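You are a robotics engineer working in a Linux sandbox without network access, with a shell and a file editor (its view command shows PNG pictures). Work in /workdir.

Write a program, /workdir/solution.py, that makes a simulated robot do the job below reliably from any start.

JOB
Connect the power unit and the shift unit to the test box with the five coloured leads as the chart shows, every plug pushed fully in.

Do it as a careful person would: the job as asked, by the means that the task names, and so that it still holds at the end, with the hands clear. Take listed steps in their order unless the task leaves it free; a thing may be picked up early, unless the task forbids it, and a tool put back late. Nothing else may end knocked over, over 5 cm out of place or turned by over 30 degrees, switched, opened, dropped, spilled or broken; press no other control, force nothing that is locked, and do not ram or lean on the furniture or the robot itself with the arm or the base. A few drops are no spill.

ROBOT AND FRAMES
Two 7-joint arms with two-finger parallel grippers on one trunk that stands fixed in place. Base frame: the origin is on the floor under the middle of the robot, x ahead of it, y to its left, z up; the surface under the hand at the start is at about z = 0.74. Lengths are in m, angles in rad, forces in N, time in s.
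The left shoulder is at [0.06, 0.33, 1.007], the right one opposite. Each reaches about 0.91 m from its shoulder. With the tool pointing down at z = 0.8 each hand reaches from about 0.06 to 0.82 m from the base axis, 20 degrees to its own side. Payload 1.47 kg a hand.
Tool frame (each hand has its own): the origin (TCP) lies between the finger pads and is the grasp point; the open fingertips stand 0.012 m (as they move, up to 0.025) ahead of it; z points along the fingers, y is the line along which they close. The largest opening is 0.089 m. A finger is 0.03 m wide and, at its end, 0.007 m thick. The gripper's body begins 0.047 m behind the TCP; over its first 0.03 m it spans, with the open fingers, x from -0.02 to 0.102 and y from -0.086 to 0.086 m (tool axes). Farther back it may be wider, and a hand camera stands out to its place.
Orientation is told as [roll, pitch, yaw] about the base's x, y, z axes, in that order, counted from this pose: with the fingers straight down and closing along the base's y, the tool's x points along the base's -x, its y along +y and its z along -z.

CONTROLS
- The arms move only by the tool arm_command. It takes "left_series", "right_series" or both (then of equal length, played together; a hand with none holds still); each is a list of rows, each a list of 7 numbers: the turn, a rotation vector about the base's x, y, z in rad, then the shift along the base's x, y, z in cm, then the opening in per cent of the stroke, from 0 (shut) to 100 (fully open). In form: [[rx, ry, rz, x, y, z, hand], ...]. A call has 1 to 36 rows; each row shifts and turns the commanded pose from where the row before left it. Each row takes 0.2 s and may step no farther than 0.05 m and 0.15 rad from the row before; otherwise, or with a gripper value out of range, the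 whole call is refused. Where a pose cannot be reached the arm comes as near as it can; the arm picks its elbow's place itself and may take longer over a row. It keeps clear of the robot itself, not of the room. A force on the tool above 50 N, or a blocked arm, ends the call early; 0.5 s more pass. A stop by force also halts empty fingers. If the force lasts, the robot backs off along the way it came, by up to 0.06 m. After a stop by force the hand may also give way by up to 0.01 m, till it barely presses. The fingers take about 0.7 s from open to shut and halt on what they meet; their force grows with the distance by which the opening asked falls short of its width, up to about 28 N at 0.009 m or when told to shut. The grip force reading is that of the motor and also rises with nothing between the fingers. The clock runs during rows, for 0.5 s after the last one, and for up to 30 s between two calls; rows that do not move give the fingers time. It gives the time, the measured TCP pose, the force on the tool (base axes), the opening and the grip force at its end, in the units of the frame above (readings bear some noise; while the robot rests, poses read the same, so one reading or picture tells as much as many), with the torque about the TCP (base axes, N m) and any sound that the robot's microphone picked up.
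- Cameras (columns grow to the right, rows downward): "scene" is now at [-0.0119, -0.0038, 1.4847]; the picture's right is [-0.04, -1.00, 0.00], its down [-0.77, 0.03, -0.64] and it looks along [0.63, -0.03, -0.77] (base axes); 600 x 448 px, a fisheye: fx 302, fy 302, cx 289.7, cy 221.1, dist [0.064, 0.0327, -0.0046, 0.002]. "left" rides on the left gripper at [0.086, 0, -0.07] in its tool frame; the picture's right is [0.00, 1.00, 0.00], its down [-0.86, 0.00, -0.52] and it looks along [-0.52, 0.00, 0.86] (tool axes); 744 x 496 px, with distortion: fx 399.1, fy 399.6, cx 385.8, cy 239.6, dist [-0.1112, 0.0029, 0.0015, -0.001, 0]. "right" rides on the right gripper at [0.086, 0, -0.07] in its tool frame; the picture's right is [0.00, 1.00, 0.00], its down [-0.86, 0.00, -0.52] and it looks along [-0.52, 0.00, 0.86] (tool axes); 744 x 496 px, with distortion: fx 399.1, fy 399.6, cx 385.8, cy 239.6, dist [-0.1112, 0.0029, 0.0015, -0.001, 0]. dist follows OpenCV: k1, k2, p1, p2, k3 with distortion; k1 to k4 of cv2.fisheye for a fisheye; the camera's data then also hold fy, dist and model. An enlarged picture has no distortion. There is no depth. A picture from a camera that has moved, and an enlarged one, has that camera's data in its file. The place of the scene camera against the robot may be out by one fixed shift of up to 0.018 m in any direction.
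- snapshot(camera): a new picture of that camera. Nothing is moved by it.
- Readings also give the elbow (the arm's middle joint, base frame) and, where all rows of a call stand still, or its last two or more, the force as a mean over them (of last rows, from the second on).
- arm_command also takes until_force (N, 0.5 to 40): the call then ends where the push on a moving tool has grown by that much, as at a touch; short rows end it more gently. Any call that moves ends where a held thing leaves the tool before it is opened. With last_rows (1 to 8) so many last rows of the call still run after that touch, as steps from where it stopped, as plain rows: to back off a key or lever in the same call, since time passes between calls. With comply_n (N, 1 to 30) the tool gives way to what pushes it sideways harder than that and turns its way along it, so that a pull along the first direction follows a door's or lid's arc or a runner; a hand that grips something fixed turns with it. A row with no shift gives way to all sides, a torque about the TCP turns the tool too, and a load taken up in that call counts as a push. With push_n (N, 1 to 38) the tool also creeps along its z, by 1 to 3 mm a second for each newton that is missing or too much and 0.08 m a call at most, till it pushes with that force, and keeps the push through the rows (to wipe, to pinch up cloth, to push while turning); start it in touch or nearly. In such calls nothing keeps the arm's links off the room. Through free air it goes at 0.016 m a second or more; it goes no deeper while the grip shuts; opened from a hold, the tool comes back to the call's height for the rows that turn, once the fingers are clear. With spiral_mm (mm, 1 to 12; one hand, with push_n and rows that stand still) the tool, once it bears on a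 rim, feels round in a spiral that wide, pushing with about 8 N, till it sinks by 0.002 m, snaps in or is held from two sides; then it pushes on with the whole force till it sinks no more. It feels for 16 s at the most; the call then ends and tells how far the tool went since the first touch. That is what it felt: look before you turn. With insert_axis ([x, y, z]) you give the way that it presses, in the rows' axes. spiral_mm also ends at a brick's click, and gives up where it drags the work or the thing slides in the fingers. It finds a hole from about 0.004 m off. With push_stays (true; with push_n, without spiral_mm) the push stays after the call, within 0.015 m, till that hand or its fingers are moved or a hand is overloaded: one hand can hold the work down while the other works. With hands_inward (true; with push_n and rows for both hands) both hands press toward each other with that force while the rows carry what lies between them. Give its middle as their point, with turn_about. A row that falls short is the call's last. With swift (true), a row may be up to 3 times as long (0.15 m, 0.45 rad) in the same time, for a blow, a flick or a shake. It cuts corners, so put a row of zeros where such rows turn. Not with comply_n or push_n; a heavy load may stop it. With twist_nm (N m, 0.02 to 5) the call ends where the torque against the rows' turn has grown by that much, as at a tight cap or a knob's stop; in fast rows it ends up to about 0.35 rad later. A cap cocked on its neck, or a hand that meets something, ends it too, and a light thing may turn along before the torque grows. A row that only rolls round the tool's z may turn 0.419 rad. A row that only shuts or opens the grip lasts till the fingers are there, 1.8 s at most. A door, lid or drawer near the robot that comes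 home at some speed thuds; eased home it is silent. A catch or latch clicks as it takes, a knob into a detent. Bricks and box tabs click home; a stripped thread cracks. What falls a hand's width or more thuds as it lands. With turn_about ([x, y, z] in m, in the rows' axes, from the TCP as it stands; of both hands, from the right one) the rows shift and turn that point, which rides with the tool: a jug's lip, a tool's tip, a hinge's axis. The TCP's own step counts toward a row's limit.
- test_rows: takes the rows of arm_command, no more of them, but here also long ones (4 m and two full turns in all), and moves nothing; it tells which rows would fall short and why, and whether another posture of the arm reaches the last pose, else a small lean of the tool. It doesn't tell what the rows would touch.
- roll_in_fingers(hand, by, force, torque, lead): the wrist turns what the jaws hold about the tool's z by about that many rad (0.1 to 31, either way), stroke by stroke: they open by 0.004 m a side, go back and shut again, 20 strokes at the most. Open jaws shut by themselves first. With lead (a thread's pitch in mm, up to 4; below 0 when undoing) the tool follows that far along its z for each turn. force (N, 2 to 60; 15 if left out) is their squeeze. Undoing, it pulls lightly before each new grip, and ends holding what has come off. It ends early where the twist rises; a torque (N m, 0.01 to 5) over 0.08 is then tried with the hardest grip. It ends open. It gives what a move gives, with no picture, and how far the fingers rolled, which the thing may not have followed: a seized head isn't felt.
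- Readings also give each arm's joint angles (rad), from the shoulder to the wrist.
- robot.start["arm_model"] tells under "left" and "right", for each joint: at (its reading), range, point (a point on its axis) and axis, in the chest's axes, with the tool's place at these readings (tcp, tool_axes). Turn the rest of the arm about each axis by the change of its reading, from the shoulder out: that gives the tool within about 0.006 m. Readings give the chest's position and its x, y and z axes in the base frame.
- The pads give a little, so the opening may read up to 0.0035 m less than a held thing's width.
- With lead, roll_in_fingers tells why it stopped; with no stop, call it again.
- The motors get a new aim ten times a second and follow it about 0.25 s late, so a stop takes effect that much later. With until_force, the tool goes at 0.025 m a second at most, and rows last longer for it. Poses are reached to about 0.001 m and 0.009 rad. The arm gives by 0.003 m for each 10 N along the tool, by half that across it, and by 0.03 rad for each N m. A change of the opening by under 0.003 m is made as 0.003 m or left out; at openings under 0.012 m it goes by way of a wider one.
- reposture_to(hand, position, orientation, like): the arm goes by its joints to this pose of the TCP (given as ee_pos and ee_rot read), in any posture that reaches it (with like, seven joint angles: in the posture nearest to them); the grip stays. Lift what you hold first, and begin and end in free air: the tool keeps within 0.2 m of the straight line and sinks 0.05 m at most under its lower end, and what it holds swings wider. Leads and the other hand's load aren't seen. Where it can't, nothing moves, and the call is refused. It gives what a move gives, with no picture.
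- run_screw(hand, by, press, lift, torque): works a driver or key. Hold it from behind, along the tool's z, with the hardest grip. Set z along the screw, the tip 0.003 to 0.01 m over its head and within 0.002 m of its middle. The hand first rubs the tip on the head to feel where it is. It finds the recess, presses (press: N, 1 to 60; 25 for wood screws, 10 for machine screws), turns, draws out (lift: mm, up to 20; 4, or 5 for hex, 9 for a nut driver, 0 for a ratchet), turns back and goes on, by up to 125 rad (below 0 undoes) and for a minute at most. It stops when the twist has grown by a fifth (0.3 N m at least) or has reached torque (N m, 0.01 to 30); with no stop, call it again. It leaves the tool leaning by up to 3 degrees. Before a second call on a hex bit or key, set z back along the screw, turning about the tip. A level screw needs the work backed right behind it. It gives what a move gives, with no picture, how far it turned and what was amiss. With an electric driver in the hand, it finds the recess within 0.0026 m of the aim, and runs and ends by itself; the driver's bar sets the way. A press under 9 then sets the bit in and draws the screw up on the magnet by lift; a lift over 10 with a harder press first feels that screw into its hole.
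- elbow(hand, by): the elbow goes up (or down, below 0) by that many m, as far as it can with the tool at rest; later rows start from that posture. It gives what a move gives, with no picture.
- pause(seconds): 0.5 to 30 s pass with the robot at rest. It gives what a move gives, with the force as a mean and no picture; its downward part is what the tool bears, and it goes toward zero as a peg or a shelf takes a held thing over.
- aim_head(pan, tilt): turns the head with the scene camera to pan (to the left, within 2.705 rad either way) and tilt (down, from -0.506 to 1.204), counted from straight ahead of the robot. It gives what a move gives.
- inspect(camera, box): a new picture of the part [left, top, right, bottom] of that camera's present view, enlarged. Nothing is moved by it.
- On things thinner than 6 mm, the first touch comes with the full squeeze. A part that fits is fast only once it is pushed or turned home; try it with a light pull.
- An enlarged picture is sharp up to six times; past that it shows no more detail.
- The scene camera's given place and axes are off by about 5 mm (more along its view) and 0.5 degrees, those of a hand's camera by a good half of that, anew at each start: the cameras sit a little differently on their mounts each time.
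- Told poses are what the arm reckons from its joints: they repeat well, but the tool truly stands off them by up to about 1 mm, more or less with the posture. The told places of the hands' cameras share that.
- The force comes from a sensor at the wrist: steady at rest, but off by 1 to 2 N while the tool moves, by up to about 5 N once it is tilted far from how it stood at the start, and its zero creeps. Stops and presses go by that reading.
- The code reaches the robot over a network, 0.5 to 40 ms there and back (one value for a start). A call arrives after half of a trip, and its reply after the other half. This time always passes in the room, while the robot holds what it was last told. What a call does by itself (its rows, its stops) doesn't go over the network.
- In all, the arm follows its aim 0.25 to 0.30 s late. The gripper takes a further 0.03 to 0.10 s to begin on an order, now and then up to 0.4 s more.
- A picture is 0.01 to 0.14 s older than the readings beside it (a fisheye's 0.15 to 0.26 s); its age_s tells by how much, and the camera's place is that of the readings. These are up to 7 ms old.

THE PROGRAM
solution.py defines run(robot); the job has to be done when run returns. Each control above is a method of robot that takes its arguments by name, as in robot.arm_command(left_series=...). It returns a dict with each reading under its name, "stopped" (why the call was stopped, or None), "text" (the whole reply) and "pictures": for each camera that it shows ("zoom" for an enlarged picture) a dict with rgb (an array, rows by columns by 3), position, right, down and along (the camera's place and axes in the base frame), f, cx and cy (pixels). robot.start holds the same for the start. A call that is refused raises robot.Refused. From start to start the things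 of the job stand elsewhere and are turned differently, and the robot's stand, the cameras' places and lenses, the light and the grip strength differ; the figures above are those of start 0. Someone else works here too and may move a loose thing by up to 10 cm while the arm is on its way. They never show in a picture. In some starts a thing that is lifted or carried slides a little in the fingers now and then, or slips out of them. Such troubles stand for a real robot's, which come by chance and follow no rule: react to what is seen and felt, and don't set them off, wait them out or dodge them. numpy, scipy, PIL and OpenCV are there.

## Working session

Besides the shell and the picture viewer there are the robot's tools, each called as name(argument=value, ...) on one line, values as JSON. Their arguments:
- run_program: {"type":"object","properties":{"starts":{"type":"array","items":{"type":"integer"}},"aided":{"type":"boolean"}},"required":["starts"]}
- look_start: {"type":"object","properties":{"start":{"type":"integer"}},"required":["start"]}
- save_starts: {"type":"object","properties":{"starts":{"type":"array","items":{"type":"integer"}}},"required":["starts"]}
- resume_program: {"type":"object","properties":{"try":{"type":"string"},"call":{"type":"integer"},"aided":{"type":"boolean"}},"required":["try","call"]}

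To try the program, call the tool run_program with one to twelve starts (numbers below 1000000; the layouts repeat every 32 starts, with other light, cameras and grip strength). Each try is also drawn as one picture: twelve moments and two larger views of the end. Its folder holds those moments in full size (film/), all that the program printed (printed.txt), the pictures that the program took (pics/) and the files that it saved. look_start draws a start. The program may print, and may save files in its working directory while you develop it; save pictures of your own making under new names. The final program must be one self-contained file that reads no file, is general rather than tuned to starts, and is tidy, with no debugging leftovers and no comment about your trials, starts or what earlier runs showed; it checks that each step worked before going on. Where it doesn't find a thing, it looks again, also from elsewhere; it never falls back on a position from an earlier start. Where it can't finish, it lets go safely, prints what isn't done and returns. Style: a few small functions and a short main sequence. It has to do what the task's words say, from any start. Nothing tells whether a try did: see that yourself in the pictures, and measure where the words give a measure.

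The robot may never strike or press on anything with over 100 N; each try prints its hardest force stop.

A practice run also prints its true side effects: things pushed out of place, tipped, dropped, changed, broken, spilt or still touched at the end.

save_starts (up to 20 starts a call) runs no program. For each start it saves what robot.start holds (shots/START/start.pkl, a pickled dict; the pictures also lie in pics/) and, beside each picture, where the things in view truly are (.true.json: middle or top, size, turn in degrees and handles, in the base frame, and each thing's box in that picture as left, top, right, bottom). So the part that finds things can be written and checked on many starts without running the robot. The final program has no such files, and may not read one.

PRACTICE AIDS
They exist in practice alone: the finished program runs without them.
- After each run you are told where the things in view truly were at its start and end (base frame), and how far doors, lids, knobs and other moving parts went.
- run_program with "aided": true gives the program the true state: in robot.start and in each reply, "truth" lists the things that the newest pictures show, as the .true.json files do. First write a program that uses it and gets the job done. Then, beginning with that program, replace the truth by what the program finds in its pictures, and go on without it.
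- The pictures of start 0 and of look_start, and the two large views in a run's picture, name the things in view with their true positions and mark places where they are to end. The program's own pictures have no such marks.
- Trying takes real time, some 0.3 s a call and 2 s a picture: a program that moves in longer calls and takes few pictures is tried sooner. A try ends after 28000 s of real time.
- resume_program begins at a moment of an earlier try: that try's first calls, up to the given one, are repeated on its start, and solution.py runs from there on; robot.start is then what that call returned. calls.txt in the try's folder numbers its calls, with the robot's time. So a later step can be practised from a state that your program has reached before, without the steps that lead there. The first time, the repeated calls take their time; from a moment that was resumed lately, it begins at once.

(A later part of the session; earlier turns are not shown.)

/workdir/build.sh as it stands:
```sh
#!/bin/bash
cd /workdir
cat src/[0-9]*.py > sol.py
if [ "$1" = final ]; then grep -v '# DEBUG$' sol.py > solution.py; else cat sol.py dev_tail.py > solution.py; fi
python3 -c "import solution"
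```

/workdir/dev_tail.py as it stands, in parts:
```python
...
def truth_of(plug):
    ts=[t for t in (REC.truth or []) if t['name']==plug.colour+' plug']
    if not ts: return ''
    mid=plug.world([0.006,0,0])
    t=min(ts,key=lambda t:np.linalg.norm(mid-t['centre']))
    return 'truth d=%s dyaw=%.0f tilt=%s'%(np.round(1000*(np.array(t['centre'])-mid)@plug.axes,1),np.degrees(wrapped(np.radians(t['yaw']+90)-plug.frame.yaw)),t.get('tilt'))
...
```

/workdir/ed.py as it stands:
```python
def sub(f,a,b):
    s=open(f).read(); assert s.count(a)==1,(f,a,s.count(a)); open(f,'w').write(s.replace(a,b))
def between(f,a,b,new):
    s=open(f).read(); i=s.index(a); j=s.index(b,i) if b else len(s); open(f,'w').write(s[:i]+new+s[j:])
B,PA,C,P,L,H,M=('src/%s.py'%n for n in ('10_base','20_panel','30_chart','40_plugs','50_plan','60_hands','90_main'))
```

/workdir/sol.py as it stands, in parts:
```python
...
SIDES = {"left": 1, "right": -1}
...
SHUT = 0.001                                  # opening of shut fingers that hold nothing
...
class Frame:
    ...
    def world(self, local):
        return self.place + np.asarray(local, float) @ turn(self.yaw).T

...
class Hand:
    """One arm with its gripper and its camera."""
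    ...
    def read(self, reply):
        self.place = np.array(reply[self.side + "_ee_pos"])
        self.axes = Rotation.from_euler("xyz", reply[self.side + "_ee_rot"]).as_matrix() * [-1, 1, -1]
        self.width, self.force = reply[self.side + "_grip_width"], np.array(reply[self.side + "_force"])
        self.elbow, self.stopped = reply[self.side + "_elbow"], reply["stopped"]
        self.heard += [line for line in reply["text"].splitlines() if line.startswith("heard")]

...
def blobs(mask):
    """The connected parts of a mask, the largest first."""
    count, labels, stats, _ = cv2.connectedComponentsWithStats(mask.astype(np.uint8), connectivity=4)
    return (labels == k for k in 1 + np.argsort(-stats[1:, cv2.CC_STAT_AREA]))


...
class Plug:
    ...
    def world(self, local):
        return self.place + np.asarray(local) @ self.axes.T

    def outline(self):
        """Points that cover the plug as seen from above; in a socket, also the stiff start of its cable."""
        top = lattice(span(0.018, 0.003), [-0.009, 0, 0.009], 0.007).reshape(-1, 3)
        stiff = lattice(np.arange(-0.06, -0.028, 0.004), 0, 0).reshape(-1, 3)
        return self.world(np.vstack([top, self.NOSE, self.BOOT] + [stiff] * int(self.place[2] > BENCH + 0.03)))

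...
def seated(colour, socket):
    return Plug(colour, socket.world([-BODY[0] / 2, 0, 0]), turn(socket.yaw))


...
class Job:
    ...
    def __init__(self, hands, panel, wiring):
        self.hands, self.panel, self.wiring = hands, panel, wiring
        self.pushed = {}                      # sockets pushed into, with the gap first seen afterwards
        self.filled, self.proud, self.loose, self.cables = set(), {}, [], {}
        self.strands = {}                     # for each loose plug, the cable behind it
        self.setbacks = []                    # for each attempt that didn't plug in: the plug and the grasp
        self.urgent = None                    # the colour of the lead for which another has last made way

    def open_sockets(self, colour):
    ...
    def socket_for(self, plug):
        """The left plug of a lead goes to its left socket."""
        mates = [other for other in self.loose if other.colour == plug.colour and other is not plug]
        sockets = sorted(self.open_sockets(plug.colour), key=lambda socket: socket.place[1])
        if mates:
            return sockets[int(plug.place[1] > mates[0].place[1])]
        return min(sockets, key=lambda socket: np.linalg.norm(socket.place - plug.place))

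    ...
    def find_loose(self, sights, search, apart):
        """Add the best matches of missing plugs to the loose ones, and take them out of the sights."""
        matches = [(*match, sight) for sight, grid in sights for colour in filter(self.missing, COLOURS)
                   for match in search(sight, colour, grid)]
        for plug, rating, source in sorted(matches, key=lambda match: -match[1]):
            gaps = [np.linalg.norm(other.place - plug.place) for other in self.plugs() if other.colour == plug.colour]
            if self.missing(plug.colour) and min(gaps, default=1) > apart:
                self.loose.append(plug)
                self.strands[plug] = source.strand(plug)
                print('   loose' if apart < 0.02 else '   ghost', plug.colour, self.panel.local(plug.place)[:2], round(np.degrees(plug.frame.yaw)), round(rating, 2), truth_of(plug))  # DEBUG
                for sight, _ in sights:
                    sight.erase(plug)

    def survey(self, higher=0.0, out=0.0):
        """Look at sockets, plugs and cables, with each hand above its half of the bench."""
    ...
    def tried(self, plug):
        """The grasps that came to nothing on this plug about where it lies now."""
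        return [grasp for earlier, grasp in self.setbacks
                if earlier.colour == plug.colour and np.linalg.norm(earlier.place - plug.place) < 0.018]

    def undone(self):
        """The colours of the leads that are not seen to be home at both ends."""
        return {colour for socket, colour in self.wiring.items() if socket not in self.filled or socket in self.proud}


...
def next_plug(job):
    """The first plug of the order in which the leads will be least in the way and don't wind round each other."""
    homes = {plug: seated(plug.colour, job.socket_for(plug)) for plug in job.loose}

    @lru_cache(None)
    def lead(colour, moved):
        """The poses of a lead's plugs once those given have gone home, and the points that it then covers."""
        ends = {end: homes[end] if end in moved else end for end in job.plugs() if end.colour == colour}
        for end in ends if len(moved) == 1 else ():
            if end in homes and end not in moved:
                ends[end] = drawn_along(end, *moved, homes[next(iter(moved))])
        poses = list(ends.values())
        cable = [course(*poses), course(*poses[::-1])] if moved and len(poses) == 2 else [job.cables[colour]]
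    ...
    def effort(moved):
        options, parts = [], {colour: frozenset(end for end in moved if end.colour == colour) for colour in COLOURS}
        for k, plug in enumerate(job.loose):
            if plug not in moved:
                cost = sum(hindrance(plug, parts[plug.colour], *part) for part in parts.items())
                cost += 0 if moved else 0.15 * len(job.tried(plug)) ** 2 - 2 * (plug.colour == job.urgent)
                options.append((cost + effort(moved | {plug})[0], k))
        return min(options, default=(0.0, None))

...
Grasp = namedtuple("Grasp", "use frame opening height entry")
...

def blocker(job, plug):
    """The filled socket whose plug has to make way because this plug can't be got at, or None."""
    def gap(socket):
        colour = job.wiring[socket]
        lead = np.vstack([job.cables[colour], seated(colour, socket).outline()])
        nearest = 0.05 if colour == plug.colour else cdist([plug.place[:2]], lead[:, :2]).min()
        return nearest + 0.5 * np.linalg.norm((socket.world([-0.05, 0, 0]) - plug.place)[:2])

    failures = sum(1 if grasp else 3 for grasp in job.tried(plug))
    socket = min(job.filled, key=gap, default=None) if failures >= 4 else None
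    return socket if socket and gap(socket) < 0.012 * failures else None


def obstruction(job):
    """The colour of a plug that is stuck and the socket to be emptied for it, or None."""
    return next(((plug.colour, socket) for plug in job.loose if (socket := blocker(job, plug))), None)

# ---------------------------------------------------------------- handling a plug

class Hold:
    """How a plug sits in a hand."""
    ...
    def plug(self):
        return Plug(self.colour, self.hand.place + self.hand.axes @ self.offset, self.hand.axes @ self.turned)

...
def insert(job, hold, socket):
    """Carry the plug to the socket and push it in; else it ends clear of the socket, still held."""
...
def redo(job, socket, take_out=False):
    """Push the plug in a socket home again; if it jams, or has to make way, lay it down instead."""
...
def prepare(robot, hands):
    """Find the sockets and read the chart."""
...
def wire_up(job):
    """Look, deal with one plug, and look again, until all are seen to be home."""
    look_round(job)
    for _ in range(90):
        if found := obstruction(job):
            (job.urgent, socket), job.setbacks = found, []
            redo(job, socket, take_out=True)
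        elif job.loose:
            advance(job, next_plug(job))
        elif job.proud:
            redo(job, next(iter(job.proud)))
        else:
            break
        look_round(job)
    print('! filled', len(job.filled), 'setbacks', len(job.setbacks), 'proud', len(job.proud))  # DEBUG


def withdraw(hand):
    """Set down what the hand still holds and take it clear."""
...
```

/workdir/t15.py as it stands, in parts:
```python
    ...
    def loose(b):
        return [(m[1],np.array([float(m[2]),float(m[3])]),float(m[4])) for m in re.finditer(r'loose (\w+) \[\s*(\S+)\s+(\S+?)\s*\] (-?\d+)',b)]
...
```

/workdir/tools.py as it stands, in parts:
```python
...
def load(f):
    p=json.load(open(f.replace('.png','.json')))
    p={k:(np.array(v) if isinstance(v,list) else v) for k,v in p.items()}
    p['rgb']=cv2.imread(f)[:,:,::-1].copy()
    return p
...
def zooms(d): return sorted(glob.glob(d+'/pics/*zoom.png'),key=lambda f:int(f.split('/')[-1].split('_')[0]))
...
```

View /workdir/view/a.png

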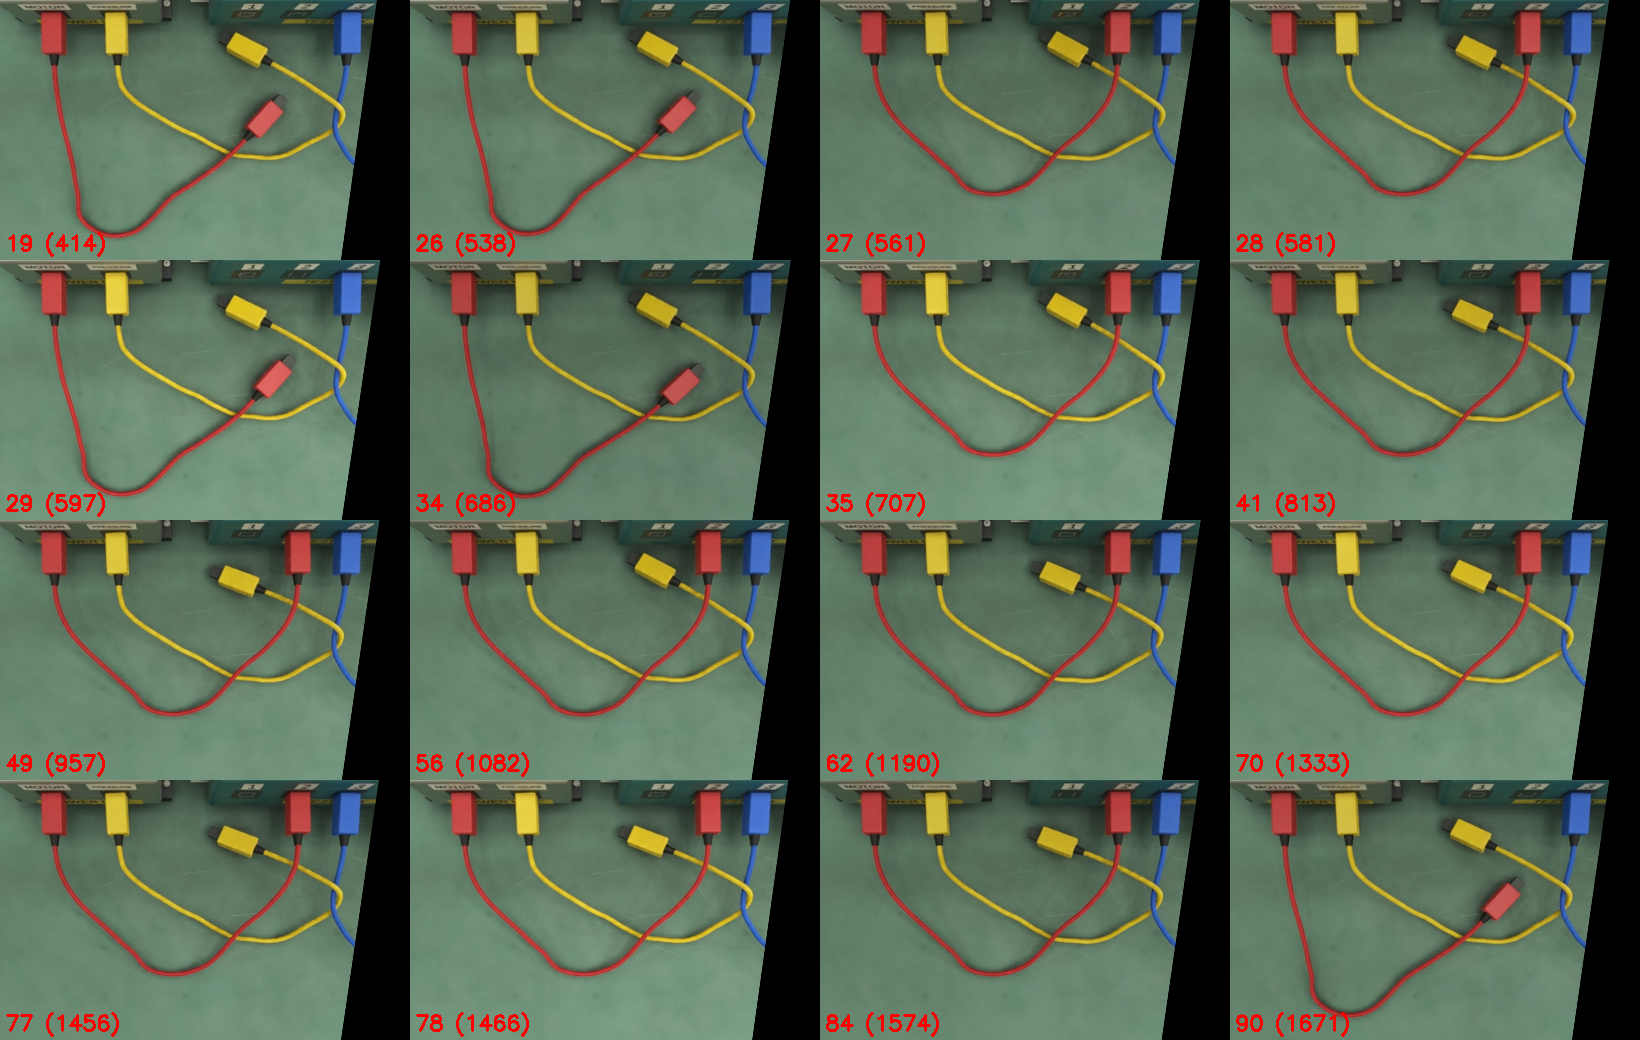

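```bash
cd /workdir && cp -r src src_v6 && cat > /tmp/e.py <<'E'
from ed import *
sub(L,'''        self.urgent = None                    # the colour of the lead for which another has last made way
''','''        self.made_way = []                    # for each plug taken out again: the socket waited for, and its own
''')
sub(L,'''    homes = {plug: seated(plug.colour, job.socket_for(plug)) for plug in job.loose}
''','''    homes = {plug: seated(plug.colour, job.socket_for(plug)) for plug in job.loose}
    urgent = [plug for plug in job.loose for wanted, _ in job.made_way[-1:] if job.socket_for(plug) is wanted]
''')
sub(L,"- 2 * (plug.colour == job.urgent)","- 2 * (plug in urgent)")
between(L,'def blocker(job, plug):',None,'''def blocker(job, plug):
    """The filled socket whose plug has to make way for this one, or None; if that is no help, another's does."""
    in_vain = [emptied for wanted, emptied in job.made_way if wanted is job.socket_for(plug)]

    def gap(socket):
        colour = job.wiring[socket]
        lead = np.vstack([job.cables[colour], seated(colour, socket).outline()])
        nearest = 0.05 if colour == plug.colour else cdist([plug.place[:2]], lead[:, :2]).min()
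        away = np.linalg.norm((socket.world([-0.05, 0, 0]) - plug.place)[:2])
        return nearest + 0.5 * away + 0.1 * in_vain.count(socket)

    failures = sum(1 if grasp else 3 for grasp in job.tried(plug))
    socket = min(job.filled, key=gap, default=None) if failures >= 4 else None
    return socket if socket and gap(socket) < 0.012 * failures + 0.08 * len(in_vain) else None


def obstruction(job):
    """The socket of a plug that is stuck and the socket to be emptied for it, or None."""
    return next(((job.socket_for(plug), socket) for plug in job.loose if (socket := blocker(job, plug))), None)
''')
sub(M,'''            (job.urgent, socket), job.setbacks = found, []
            redo(job, socket, take_out=True)
''','''            job.made_way.append(found)
            job.setbacks.clear()
            redo(job, found[1], take_out=True)
''')
sub(B,"    count, labels, stats, _ = cv2","    _, labels, stats, _ = cv2")
sub(L,'''        for plug, rating, source in sorted(matches, key=lambda match: -match[1]):
''','''        for plug, _, source in sorted(matches, key=lambda match: -match[1]):
''')
sub(L,"round(np.degrees(plug.frame.yaw)), round(rating, 2), truth_of(plug))  # DEBUG","round(np.degrees(plug.frame.yaw)), round(_, 2), truth_of(plug))  # DEBUG")
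E
PYTHONPATH=.:$PYTHONPATH python3 /tmp/e.py && ./build.sh && awk 'length>120 && !/DEBUG/' sol.py
cat > exp3.py <<'E'

def restore2(robot, d, s):
    import sys; sys.path.insert(0,'/workdir')
    from tools import zooms, load
    z=iter(zooms('/workdir/runs/'+d)); start=_pickle.load(open('/workdir/shots/%d/start.pkl'%s,'rb'))
    start.setdefault('stopped',None); start.setdefault('text','')
    class Fake:
        Refused=Exception
        def inspect(self,**k): return {'pictures':{'zoom':load(next(z))}}
        def aim_head(self,**k): pass
        def pause(self,**k): pass
    f=Fake(); f.start=start; hands=[Hand(f,x) for x in SIDES]
    for h in hands: h.go=lambda *a,**k:True; h.step_aside=lambda:None
    job=prepare(f,hands)
    for h in hands:
        del h.go, h.step_aside
        if robot: h.robot=robot; h.read(robot.start); h.opening=h.width if h.width>0.025 else 0
    job.pushed={s:None for s in job.wiring}
    return job
def _run(robot):
    job = restore2(robot, '047_start23', 23)
    job.survey()
    stuck = job.socket_for(job.loose[0])
    job.made_way.append((stuck, next(s for s in job.wiring if job.wiring[s]=='red' and abs(s.place[1]-0.145)<0.01)))
    wire_up(job)
    for hand in job.hands: withdraw(hand)
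    print('!', job.undone())
E
cat sol.py dev_tail.py exp3.py | sed 's/range(90)/range(16)/' > solution.py
```

```text
Traceback (most recent call last):
  File "/tmp/e.py", line 36, in <module>
    sub(B,"    count, labels, stats, _ = cv2","    _, labels, stats, _ = cv2")
    ~~~^^^^^^^^^^^^^^^^^^^^^^^^^^^^^^^^^^^^^^^^^^^^^^^^^^^^^^^^^^^^^^^^^^^^^^^
  File "/workdir/ed.py", line 2, in sub
    s=open(f).read(); assert s.count(a)==1,(f,a,s.count(a)); open(f,'w').write(s.replace(a,b))
                             ^^^^^^^^^^^^^
AssertionError: ('src/10_base.py', '    count, labels, stats, _ = cv2', 0)
```

save_starts(starts=[23])

```text
shots/23: start.pkl, pics/000_scene.true.json, pics/000_right.true.json, pics/000_left.true.json
```

```bash
cd /workdir && python3 -c "
import solution as S
j=S.restore2(None,'047_start23',23)
print([(c,s.place.round(4)) for s,c in j.wiring.items()])"
```

```text
[('red', array([0.474 , 0.3623, 0.7823])), ('red', array([0.4746, 0.1447, 0.7818])), ('yellow', array([0.474 , 0.3063, 0.7825])), ('yellow', array([0.4746, 0.1898, 0.7817])), ('blue', array([ 0.4754, -0.0953,  0.7817])), ('blue', array([0.4747, 0.0996, 0.7819])), ('black', array([ 0.4755, -0.1453,  0.7818])), ('black', array([0.4748, 0.0096, 0.7821])), ('white', array([ 0.4757, -0.1954,  0.7818])), ('white', array([0.4747, 0.0546, 0.782 ]))]
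```

```bash
cd /workdir && cat > /tmp/e.py <<'E'
from ed import *
sub(PA,"    count, labels, stats, _ = cv2","    _, labels, stats, _ = cv2")
sub(L,'''        for plug, rating, source in sorted(matches, key=lambda match: -match[1]):
''','''        for plug, _, source in sorted(matches, key=lambda match: -match[1]):
''')
sub(L,"round(np.degrees(plug.frame.yaw)), round(rating, 2), truth_of(plug))  # DEBUG","round(np.degrees(plug.frame.yaw)), round(_, 2), truth_of(plug))  # DEBUG")
E
PYTHONPATH=.:$PYTHONPATH python3 /tmp/e.py && ./build.sh && awk 'length>120 && !/DEBUG/' sol.py; grep -n "urgent\|made_way" sol.py; cat sol.py dev_tail.py exp3.py | sed 's/range(90)/range(16)/' > solution.py
```

```text
624:        self.made_way = []                    # for each plug taken out again: the socket waited for, and its own
784:    urgent = [plug for plug in job.loose for wanted, _ in job.made_way[-1:] if job.socket_for(plug) is wanted]
817:                cost += 0 if moved else 0.15 * len(job.tried(plug)) ** 2 - 2 * (plug in urgent)
955:    in_vain = [emptied for wanted, emptied in job.made_way if wanted is job.socket_for(plug)]
1280:            job.made_way.append(found)
```

resume_program(try="047_start23", call=317, aided=true)

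```text
start 23: the program ran to its end; ended at 1123 s after 270 calls; force stops 3, the hardest at 50 N; side effects: tb yellow lead is still touched; tb blue lead is still touched; picture: runs/049_start23/film.png
truly, at the start (base frame, m): red lead middle [0.247, 0.278, 0.743]; red plug middle [0.334, 0.365, 0.747], turned -58.0 degrees; red plug middle [0.364, 0.318, 0.747], turned -58.0 degrees; yellow lead middle [0.307, 0.216, 0.744]; yellow plug middle [0.423, 0.253, 0.747], turned -84.0 degrees; yellow plug middle [0.428, 0.211, 0.747], turned -81.0 degrees; blue lead middle [0.278, 0.156, 0.744]; blue plug middle [0.383, 0.088, 0.747], turned -111.0 degrees; blue plug middle [0.395, 0.136, 0.747], turned -115.0 degrees; white lead middle [0.261, 0.028, 0.743]; white plug middle [0.374, -0.021, 0.747], turned -100.0 degrees; white plug middle [0.384, 0.034, 0.747], turned -100.0 degrees; black lead middle [0.307, -0.1, 0.743]; black plug middle [0.423, -0.141, 0.747], turned -96.0 degrees; black plug middle [0.429, -0.085, 0.747], turned -96.0 degrees
truly, at the end (base frame, m): red lead middle [0.343, 0.302, 0.796]; red plug middle [0.463, 0.363, 0.782], turned -90.0 degrees; red plug middle [0.428, 0.224, 0.763], turned -64.0 degrees; yellow lead middle [0.369, 0.17, 0.846]; yellow plug middle [0.462, 0.305, 0.782], turned -83.0 degrees; yellow plug middle [0.415, 0.097, 0.835], turned 179.0 degrees; blue lead middle [0.393, 0.019, 0.839]; blue plug middle [0.463, -0.094, 0.782], turned -92.0 degrees; blue plug middle [0.462, 0.098, 0.785], turned -85.0 degrees; white lead middle [0.364, -0.07, 0.77]; white plug middle [0.463, -0.195, 0.782], turned -91.0 degrees; white plug middle [0.463, 0.055, 0.782], turned -89.0 degrees; black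 lead middle [0.35, -0.067, 0.763]; black plug middle [0.463, -0.145, 0.782], turned -90.0 degrees; black plug middle [0.463, 0.01, 0.782], turned -90.0 degrees
Traceback (most recent call last):
  File "solution.py", line 1340, in run
    try: _run(rec)
         ~~~~^^^^^
  File "solution.py", line 1385, in _run
    wire_up(job)
    ~~~~~~~^^^^^
  File "solution.py", line 1284, in wire_up
    advance(job, next_plug(job))
    ~~~~~~~^^^^^^^^^^^^^^^^^^^^^
  File "solution.py", line 1229, in advance
    let_go(hand, 0.008 if done else 0.028)
    ~~~~~~^^^^^^^^^^^^^^^^^^^^^^^^^^^^^^^^
  File "solution.py", line 1110, in let_go
    raise Trouble(f"a lead hangs on the {hand.side} hand")
<run_path>.Trouble: a lead hangs on the left hand
```

```bash
cd /workdir; grep -v -E 'check|effort|loose' runs/048_start23/log.txt | cut -c1-150 | head -120
```

```text
grep: runs/048_start23/log.txt: No such file or directory
```

```bash
cd /workdir && cp final_b.py solution.py; grep -v -E 'check|effort|loose' runs/049_start23/log.txt | sed 's/stopped in row.*changed.*/STOP/; s/truth //' | cut -c1-130 | head -130; python3 - <<'E'
import re
print([l.split()[0] for l in open('/workdir/runs/049_start23/calls.txt')][-3:])
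E
```

```text
PLUG red left [-0.0792  0.0585] -37 -> 0.045 14  
   close [-0.1 -0.1] -0.4 0.86 d=[0.4 1.2 1. ] dyaw=0 tilt=87
   grasp (11, -1.0, -2.0, False, 'ok')
   down 0.0002 None
   width 0.0181
   fit -3 1.0 0.8 d=[-1.  -0.1  0.1] dyaw=0 tilt=88
   fit 0 1.0 0.0 d=[-1.   0.3  0.1] dyaw=-0 tilt=88
   pushed 22 [-3.3  0.4  1.1] [] 0.0181 stopped in row 2 (left hand): it sank and bears again, or is held from two sides; the comm
   pushed 28 [-1.5  1.1  0.1] [] 0.0181 None
   pushed 32 [-0.5  0.1 -0.3] [] 0.0181 stopped in row 2 (left hand): it sank and bears again, or is held from two sides; the comm
   park [0.3076 0.1204] 0
PLUG red left [-0.1681  0.024 ] -57 -> 0.045 39  
   close [-0.3 -0.3] 0.3 0.87 d=[-0.3  1.   0. ] dyaw=-1 tilt=90
   grasp (0, -5.0, -0.0, False, 'ok')
   down -0.0003 None
   width 0.0181
   fit -2 1.0 1.2 d=[-0.2  0.8  0.2] dyaw=0 tilt=90
   fit 1 1.0 0.8 d=[-0.4  0.2 -0.2] dyaw=0 tilt=90
   pushed 22 [0.4 0.2 0.5] ['heard: snap'] 0.0181 stopped in row 2 (left hand): it sank and bears again, or is held from two sides
PLUG reseat yellow 60
   down -0.0001 None
   width 0.0
PLUG yellow left [-0.0193  0.0769] 58 -> 0.09 74  
   close [-0.4  2.8] -6.2 0.43 d=[-0.5 -0.   3. ] dyaw=2 tilt=73
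   grasp (109, -5.0, 5.0, False, 'slide')
   down 0.0001 None
   press 0.0131 True
   shove [-50.  62.] [-2.  2.] the force on the tool changed by as much
PLUG yellow left [-0.0191  0.0774] 58 -> 0.09 91  
   close [0.3 2.6] -5.9 0.43 d=[-0.3 -0.3  3. ] dyaw=2 tilt=74
   grasp (110, -1.0, -0.0, [-12.0, 0.0], 'slide')
   down 0.0006 None
   swept [ 0.3 -0.1] None
   down -0.0002 None
   press 0.0131 True
   shove [-50.  62.] [-29.  38.]  the force on the tool changed by as muc
PLUG yellow left [-0.0299  0.0848] 66 -> 0.09 112  
   close [2.4 1.9] -5.4 0.66 d=[-1.7 -0.2  3. ] dyaw=1 tilt=74
   grasp (142, 3.0, 0.0, False, 'slide')
   down 0.0004 None
   press 0.0131 True
   shove [-38.  50.] [-12.  17.]  the force on the tool changed by as muc
PLUG yellow left [-0.0288  0.0841] 65 -> 0.09 129  
   close [2.5 2.3] -5.1 0.66 d=[-1.3 -0.1  3. ] dyaw=1 tilt=75
   grasp (181, -1.0, -0.0, False, 'slide')
   down 0.0005 None
   press 0.0133 True
   shove [-38.  50.] [-21.  27.]  the force on the tool changed by as muc
PLUG yellow left [-0.0306  0.085 ] 66 -> 0.09 146  
   close [2.8 2.1] -4.8 0.67 d=[-1.1 -0.7  3. ] dyaw=1 tilt=75
   grasp (221, -1.0, 0.0, False, 'slide')
   down 0.0011 None
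   press 0.0131 True
   shove [-38.  50.] [-21.  27.]  the force on the tool changed by as muc
PLUG unplug red 163
   down 0.0002 None
   width 0.0181
   park [0.3821 0.157 ] 0
PLUG yellow left [-0.0279  0.0831] 64 -> 0.09 179  
   close [2.6 2.3] -5.5 0.69 d=[-0.9 -0.9  3. ] dyaw=1 tilt=74
   grasp (101, -1.0, 0.0, False, 'slide')
   down 0.0007 None
   press 0.0132 True
   shove [-38.  38.] [-31.  30.] the force on the tool changed by as much
PLUG yellow left [-0.031   0.0867] 67 -> 0.09 197  
   close [2.9 2.1] -4.7 0.7 d=[-2.  -0.5  3. ] dyaw=1 tilt=75
   grasp (131, -73.0, 3.0, False, 'drag')
   down 0.0001 None
   width 0.0033
   shove [-37.   0.] [-38.  -1.] 
PLUG yellow left [-0.0422  0.0566] 58 -> 0.09 214  
   close [3.8 3.7] -9.1 0.57 d=[-1.4 -1.   5. ] dyaw=2 tilt=67
   grasp (101, 3.0, -0.0, False, 'slide')
   down 0.0009 None
   press 0.0133 True
   shove [-25.  62.] [-18.  38.] the force on the tool passed its limit a
PLUG yellow left [-0.0491  0.0798] 64 -> 0.09 232  
   close [2.8 2.2] -4.7 0.68 d=[-2.  -0.4  3. ] dyaw=1 tilt=74
   grasp (101, -1.0, -0.0, False, 'slide')
   down 0.0011 None
   press 0.0131 True
   shove [-25.  50.] [-13.  27.]  the force on the tool changed by as muc
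PLUG yellow left [-0.0526  0.0875] 68 -> 0.09 249  
   close [2.7 1.7] -3.8 0.7 d=[-1.3 -0.8  3. ] dyaw=1 tilt=75
   grasp (110, -63.0, 1.0, False, 'drag')
   down -0.0003 STOP
   width 0.0033
   shove [-100.  -38.] [-84. -38.]  the force on the tool changed by as muc
   hung [ 3.9  0.4 -0.9] [0.3091 0.0974 0.8173]
   hung [ 1.6 -0.7 -1. ] [0.3286 0.0997 0.8545]
   hung [ 1.2 -0.2 -1.1] [0.3469 0.0916 0.8748]
   hung [ 2.4  0.3 -2.8] [0.3468 0.0926 0.8822]
   hung [ 0.7 -0.8 -2.3] [0.3664 0.0938 0.8926]
   hung [ 1.3  0.4 -3.6] [0.3663 0.0942 0.8935]
Traceback (most recent call last):
  File "solution.py", line 1340, in run
    try: _run(rec)
         ~~~~^^^^^
  File "solution.py", line 1385, in _run
    wire_up(job)
    ~~~~~~~^^^^^
  File "solution.py", line 1284, in wire_up
    advance(job, next_plug(job))
    ~~~~~~~^^^^^^^^^^^^^^^^^^^^^
  File "solution.py", line 1229, in advance
    let_go(hand, 0.008 if done else 0.028)
    ~~~~~~^^^^^^^^^^^^^^^^^^^^^^^^^^^^^^^^
  File "solution.py", line 1110, in let_go
    raise Trouble(f"a lead hangs on the {hand.side} hand")
<run_path>.Trouble: a lead hangs on the left hand
cpu 14.938620991
['585', '586', '587']
```

View /workdir/runs/049_start23/film.png

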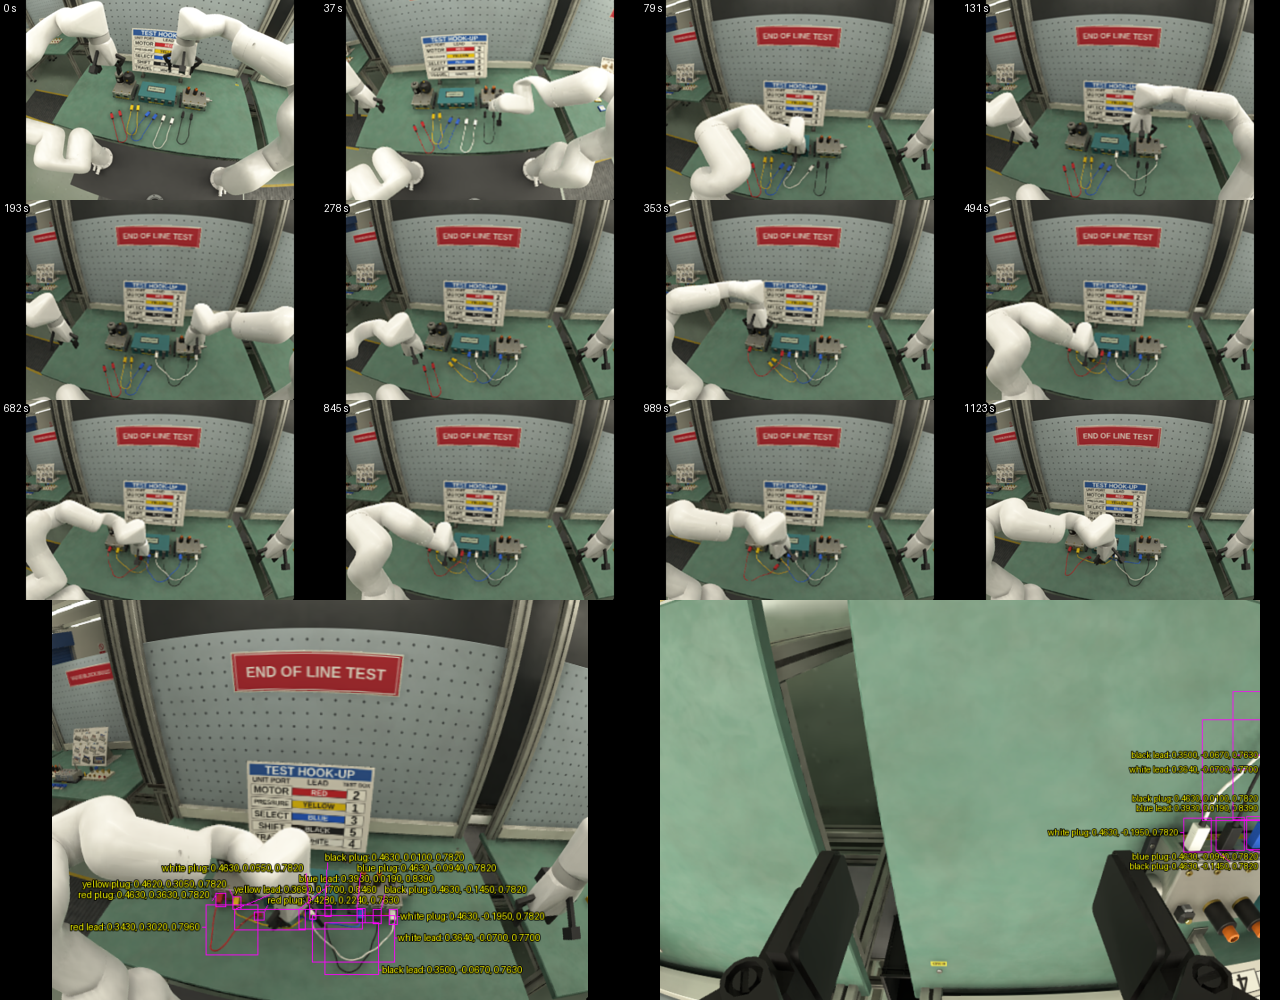

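```bash
cd /workdir && cat > /tmp/e.py <<'E'
from ed import *
sub(L,"    failures = sum(1 if grasp else 3 for grasp in job.tried(plug))\n","    failures = sum(1 if grasp else 3 for grasp in job.tried(plug)) + len(in_vain)\n")
between('exp3.py',"def _run(robot):",None,'''def _run(robot):
    job = restore2(robot, '047_start23', 23)
    one, two = (next(s for s in job.wiring if abs(s.place[1]-y)<0.01) for y in (0.19, 0.145))
    del job.pushed[one], job.pushed[two]
    job.survey()
    stuck = next(p for p in job.loose if p.colour == 'yellow')
    job.made_way.append((one, two))
    job.setbacks = [(stuck, Grasp('slide', stuck.frame, SHUT, 0.016, None))] * 3
    try: wire_up(job)
    except Trouble as t: print('!', t)
    print('!', job.undone())
''')
E
PYTHONPATH=.:$PYTHONPATH python3 /tmp/e.py && cat src/[0-9]*.py > sol.py && cat sol.py dev_tail.py exp3.py | sed 's/range(90)/range(8)/' > solution.py
```

```text
(no output)
```

resume_program(try="047_start23", call=317, aided=true)

```text
start 23: the program ran to its end; ended at 835 s after 147 calls; force stops 0; side effects: none; picture: runs/050_start23/film.png
truly, at the start (base frame, m): red lead middle [0.247, 0.278, 0.743]; red plug middle [0.334, 0.365, 0.747], turned -58.0 degrees; red plug middle [0.364, 0.318, 0.747], turned -58.0 degrees; yellow lead middle [0.307, 0.216, 0.744]; yellow plug middle [0.423, 0.253, 0.747], turned -84.0 degrees; yellow plug middle [0.428, 0.211, 0.747], turned -81.0 degrees; blue lead middle [0.278, 0.156, 0.744]; blue plug middle [0.383, 0.088, 0.747], turned -111.0 degrees; blue plug middle [0.395, 0.136, 0.747], turned -115.0 degrees; white lead middle [0.261, 0.028, 0.743]; white plug middle [0.374, -0.021, 0.747], turned -100.0 degrees; white plug middle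 [0.384, 0.034, 0.747], turned -100.0 degrees; black lead middle [0.307, -0.1, 0.743]; black plug middle [0.423, -0.141, 0.747], turned -96.0 degrees; black plug middle [0.429, -0.085, 0.747], turned -96.0 degrees
truly, at the end (base frame, m): red lead middle [0.358, 0.254, 0.769]; red plug middle [0.463, 0.363, 0.782], turned -89.0 degrees; red plug middle [0.463, 0.145, 0.783], turned -90.0 degrees; yellow lead middle [0.382, 0.2, 0.765]; yellow plug middle [0.463, 0.307, 0.782], turned -89.0 degrees; yellow plug middle [0.463, 0.19, 0.782], turned -89.0 degrees; blue lead middle [0.365, 0.024, 0.767]; blue plug middle [0.463, -0.094, 0.782], turned -91.0 degrees; blue plug middle [0.463, 0.1, 0.783], turned -91.0 degrees; white lead middle [0.364, -0.07, 0.769]; white plug middle [0.463, -0.195, 0.782], turned -91.0 degrees; white plug middle [0.463, 0.055, 0.782], turned -89.0 degrees; black lead middle [0.351, -0.067, 0.762]; black plug middle [0.463, -0.145, 0.782], turned -90.0 degrees; black plug middle [0.463, 0.01, 0.782], turned -90.0 degrees
! filled 10 setbacks 3 proud 0
! set()
```

```bash
cd /workdir && cp final_b.py solution.py; d=$(ls -d runs/*_start23 | tail -1); echo $d; grep -v -E 'check|effort|loose' $d/log.txt | sed 's/stopped in row.*changed.*/STOP/; s/truth //' | cut -c1-130 | head -90
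```

```text
runs/050_start23
PLUG unplug blue 14
   down -0.0007 None
   width 0.0181
   park [0.3447 0.0744] 0
   carry STOP
PLUG yellow left [-0.0354 -0.0069] -1 -> 0.09 30  
   close [-0.2  0.8] -1.8 0.83 d=[-1.1  0.8  3. ] dyaw=0 tilt=90
   grasp (99, 3.0, -0.0, False, 'slide')
   down 0.0003 None
   press 0.0127 True
   shove [-25.  38.] [-7. 10.]  the force on the tool changed by as muc
PLUG yellow left [-0.0329  0.0056] 6 -> 0.09 47  
   close [-0.2  0.7] -2.8 0.88 d=[-0.4  0.8  1. ] dyaw=0 tilt=85
   grasp (136, 3.0, 0.0, False, 'slide')
   down 0.0005 None
   press 0.0128 True
   shove [-25.  25.] [-25.  25.] 
PLUG yellow left [-0.0394  0.0299] 18 -> 0.09 65  
   close [1.  1.3] -4.0 0.84 d=[-0.5  0.6  2. ] dyaw=1 tilt=84
   grasp (74, 3.0, 2.0, False, 'lift')
   down 0.0002 None
   width 0.0181
   drawn 0.0012 None
   park [0.4233 0.1561] 14
PLUG yellow left [-0.0479  0.0523] 29 -> 0.09 82  
   close [0.9 1.3] -3.4 0.82 d=[-1.1  0.4  2. ] dyaw=0 tilt=83
   grasp (0, -5.0, 0.0, False, 'ok')
   down -0.0008 None
   width 0.0181
   fit -7 0.93 1.6 d=[-0.5 -0.4  1.9] dyaw=0 tilt=82
   fit -9 0.92 2.4 d=[-0.4  0.1  1.6] dyaw=1 tilt=83
   pushed 22 [0.9 0.5 0.4] ['heard: snap'] 0.0181 stopped in row 2 (left hand): it sank and bears again, or is held from two sides
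PLUG blue left [-0.0394  0.0484] 13 -> -0.0 103  
   close [2.6 2.6] -9.6 0.64 d=[-3.1 -0.2  4. ] dyaw=2 tilt=71
   grasp (9, -5.0, -2.0, False, 'ok')
   down -0.0003 None
   width 0.0181
   drawn 0.0029 None
   fit -22 0.96 1.2 d=[-3.3 -0.4  3.5] dyaw=-0 tilt=72
   fit -17 0.87 3.6 d=[-3.1 -0.6  4.1] dyaw=-0 tilt=72
   pushed 22 [2.8 1.1 0.1] ['heard: snap'] 0.0181 stopped in row 2 (left hand): it sank and bears again, or is held from two sides
PLUG red left [-0.1054  0.067 ] -56 -> 0.045 125  
   close [-0.4 -0.6] 0.4 0.87 d=[0.2 1.3 0. ] dyaw=0 tilt=89
   grasp (7, -5.0, -0.0, [-0.0, 6.0], 'ok')
   down 0.0004 None
   swept [-0.3  0. ] None
   down 0.0022 STOP
   width 0.0181
   fit -3 1.0 1.2 d=[-1.1 -0.   0.6] dyaw=0 tilt=89
   fit 1 1.0 0.0 d=[-0.9 -0.5  0.2] dyaw=-0 tilt=88
   pushed 22 [1.  0.3 0.7] ['heard: snap'] 0.0181 stopped in row 2 (left hand): it sank and bears again, or is held from two sides
! filled 10 setbacks 3 proud 0
! set()
cpu 10.128072683
```

```bash
cd /workdir && ./build.sh final && python3 unused.py; awk 'length>120' solution.py; grep -c DEBUG solution.py; diff final_b.py solution.py; cp solution.py final_c.py; ls runs | grep -E 'start(311|320|323|327|330|332|336|339|346|349)$'
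```

```text
def run
0
232c232
<     count, labels, stats, _ = cv2.connectedComponentsWithStats(mask.astype(np.uint8), connectivity=4)
---
>     _, labels, stats, _ = cv2.connectedComponentsWithStats(mask.astype(np.uint8), connectivity=4)
623c623
<         self.urgent = None                    # the colour of the lead for which another has last made way
---
>         self.made_way = []                    # for each plug taken out again: the socket waited for, and its own
686c686
<         for plug, rating, source in sorted(matches, key=lambda match: -match[1]):
---
>         for plug, _, source in sorted(matches, key=lambda match: -match[1]):
780a781
>     urgent = [plug for plug in job.loose for wanted, _ in job.made_way[-1:] if job.socket_for(plug) is wanted]
813c814
<                 cost += 0 if moved else 0.15 * len(job.tried(plug)) ** 2 - 2 * (plug.colour == job.urgent)
---
>                 cost += 0 if moved else 0.15 * len(job.tried(plug)) ** 2 - 2 * (plug in urgent)
947c948,950
<     """The filled socket whose plug has to make way because this plug can't be got at, or None."""
---
>     """The filled socket whose plug has to make way for this one, or None; if that is no help, another's does."""
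>     in_vain = [emptied for wanted, emptied in job.made_way if wanted is job.socket_for(plug)]
> 
952c955,956
<         return nearest + 0.5 * np.linalg.norm((socket.world([-0.05, 0, 0]) - plug.place)[:2])
---
>         away = np.linalg.norm((socket.world([-0.05, 0, 0]) - plug.place)[:2])
>         return nearest + 0.5 * away + 0.1 * in_vain.count(socket)
954c958
<     failures = sum(1 if grasp else 3 for grasp in job.tried(plug))
---
>     failures = sum(1 if grasp else 3 for grasp in job.tried(plug)) + len(in_vain)
956c960
<     return socket if socket and gap(socket) < 0.012 * failures else None
---
>     return socket if socket and gap(socket) < 0.012 * failures + 0.08 * len(in_vain) else None
960,961c964,965
<     """The colour of a plug that is stuck and the socket to be emptied for it, or None."""
<     return next(((plug.colour, socket) for plug in job.loose if (socket := blocker(job, plug))), None)
---
>     """The socket of a plug that is stuck and the socket to be emptied for it, or None."""
>     return next(((job.socket_for(plug), socket) for plug in job.loose if (socket := blocker(job, plug))), None)
1254,1255c1258,1260
<             (job.urgent, socket), job.setbacks = found, []
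<             redo(job, socket, take_out=True)
---
>             job.made_way.append(found)
>             job.setbacks.clear()
>             redo(job, found[1], take_out=True)
```

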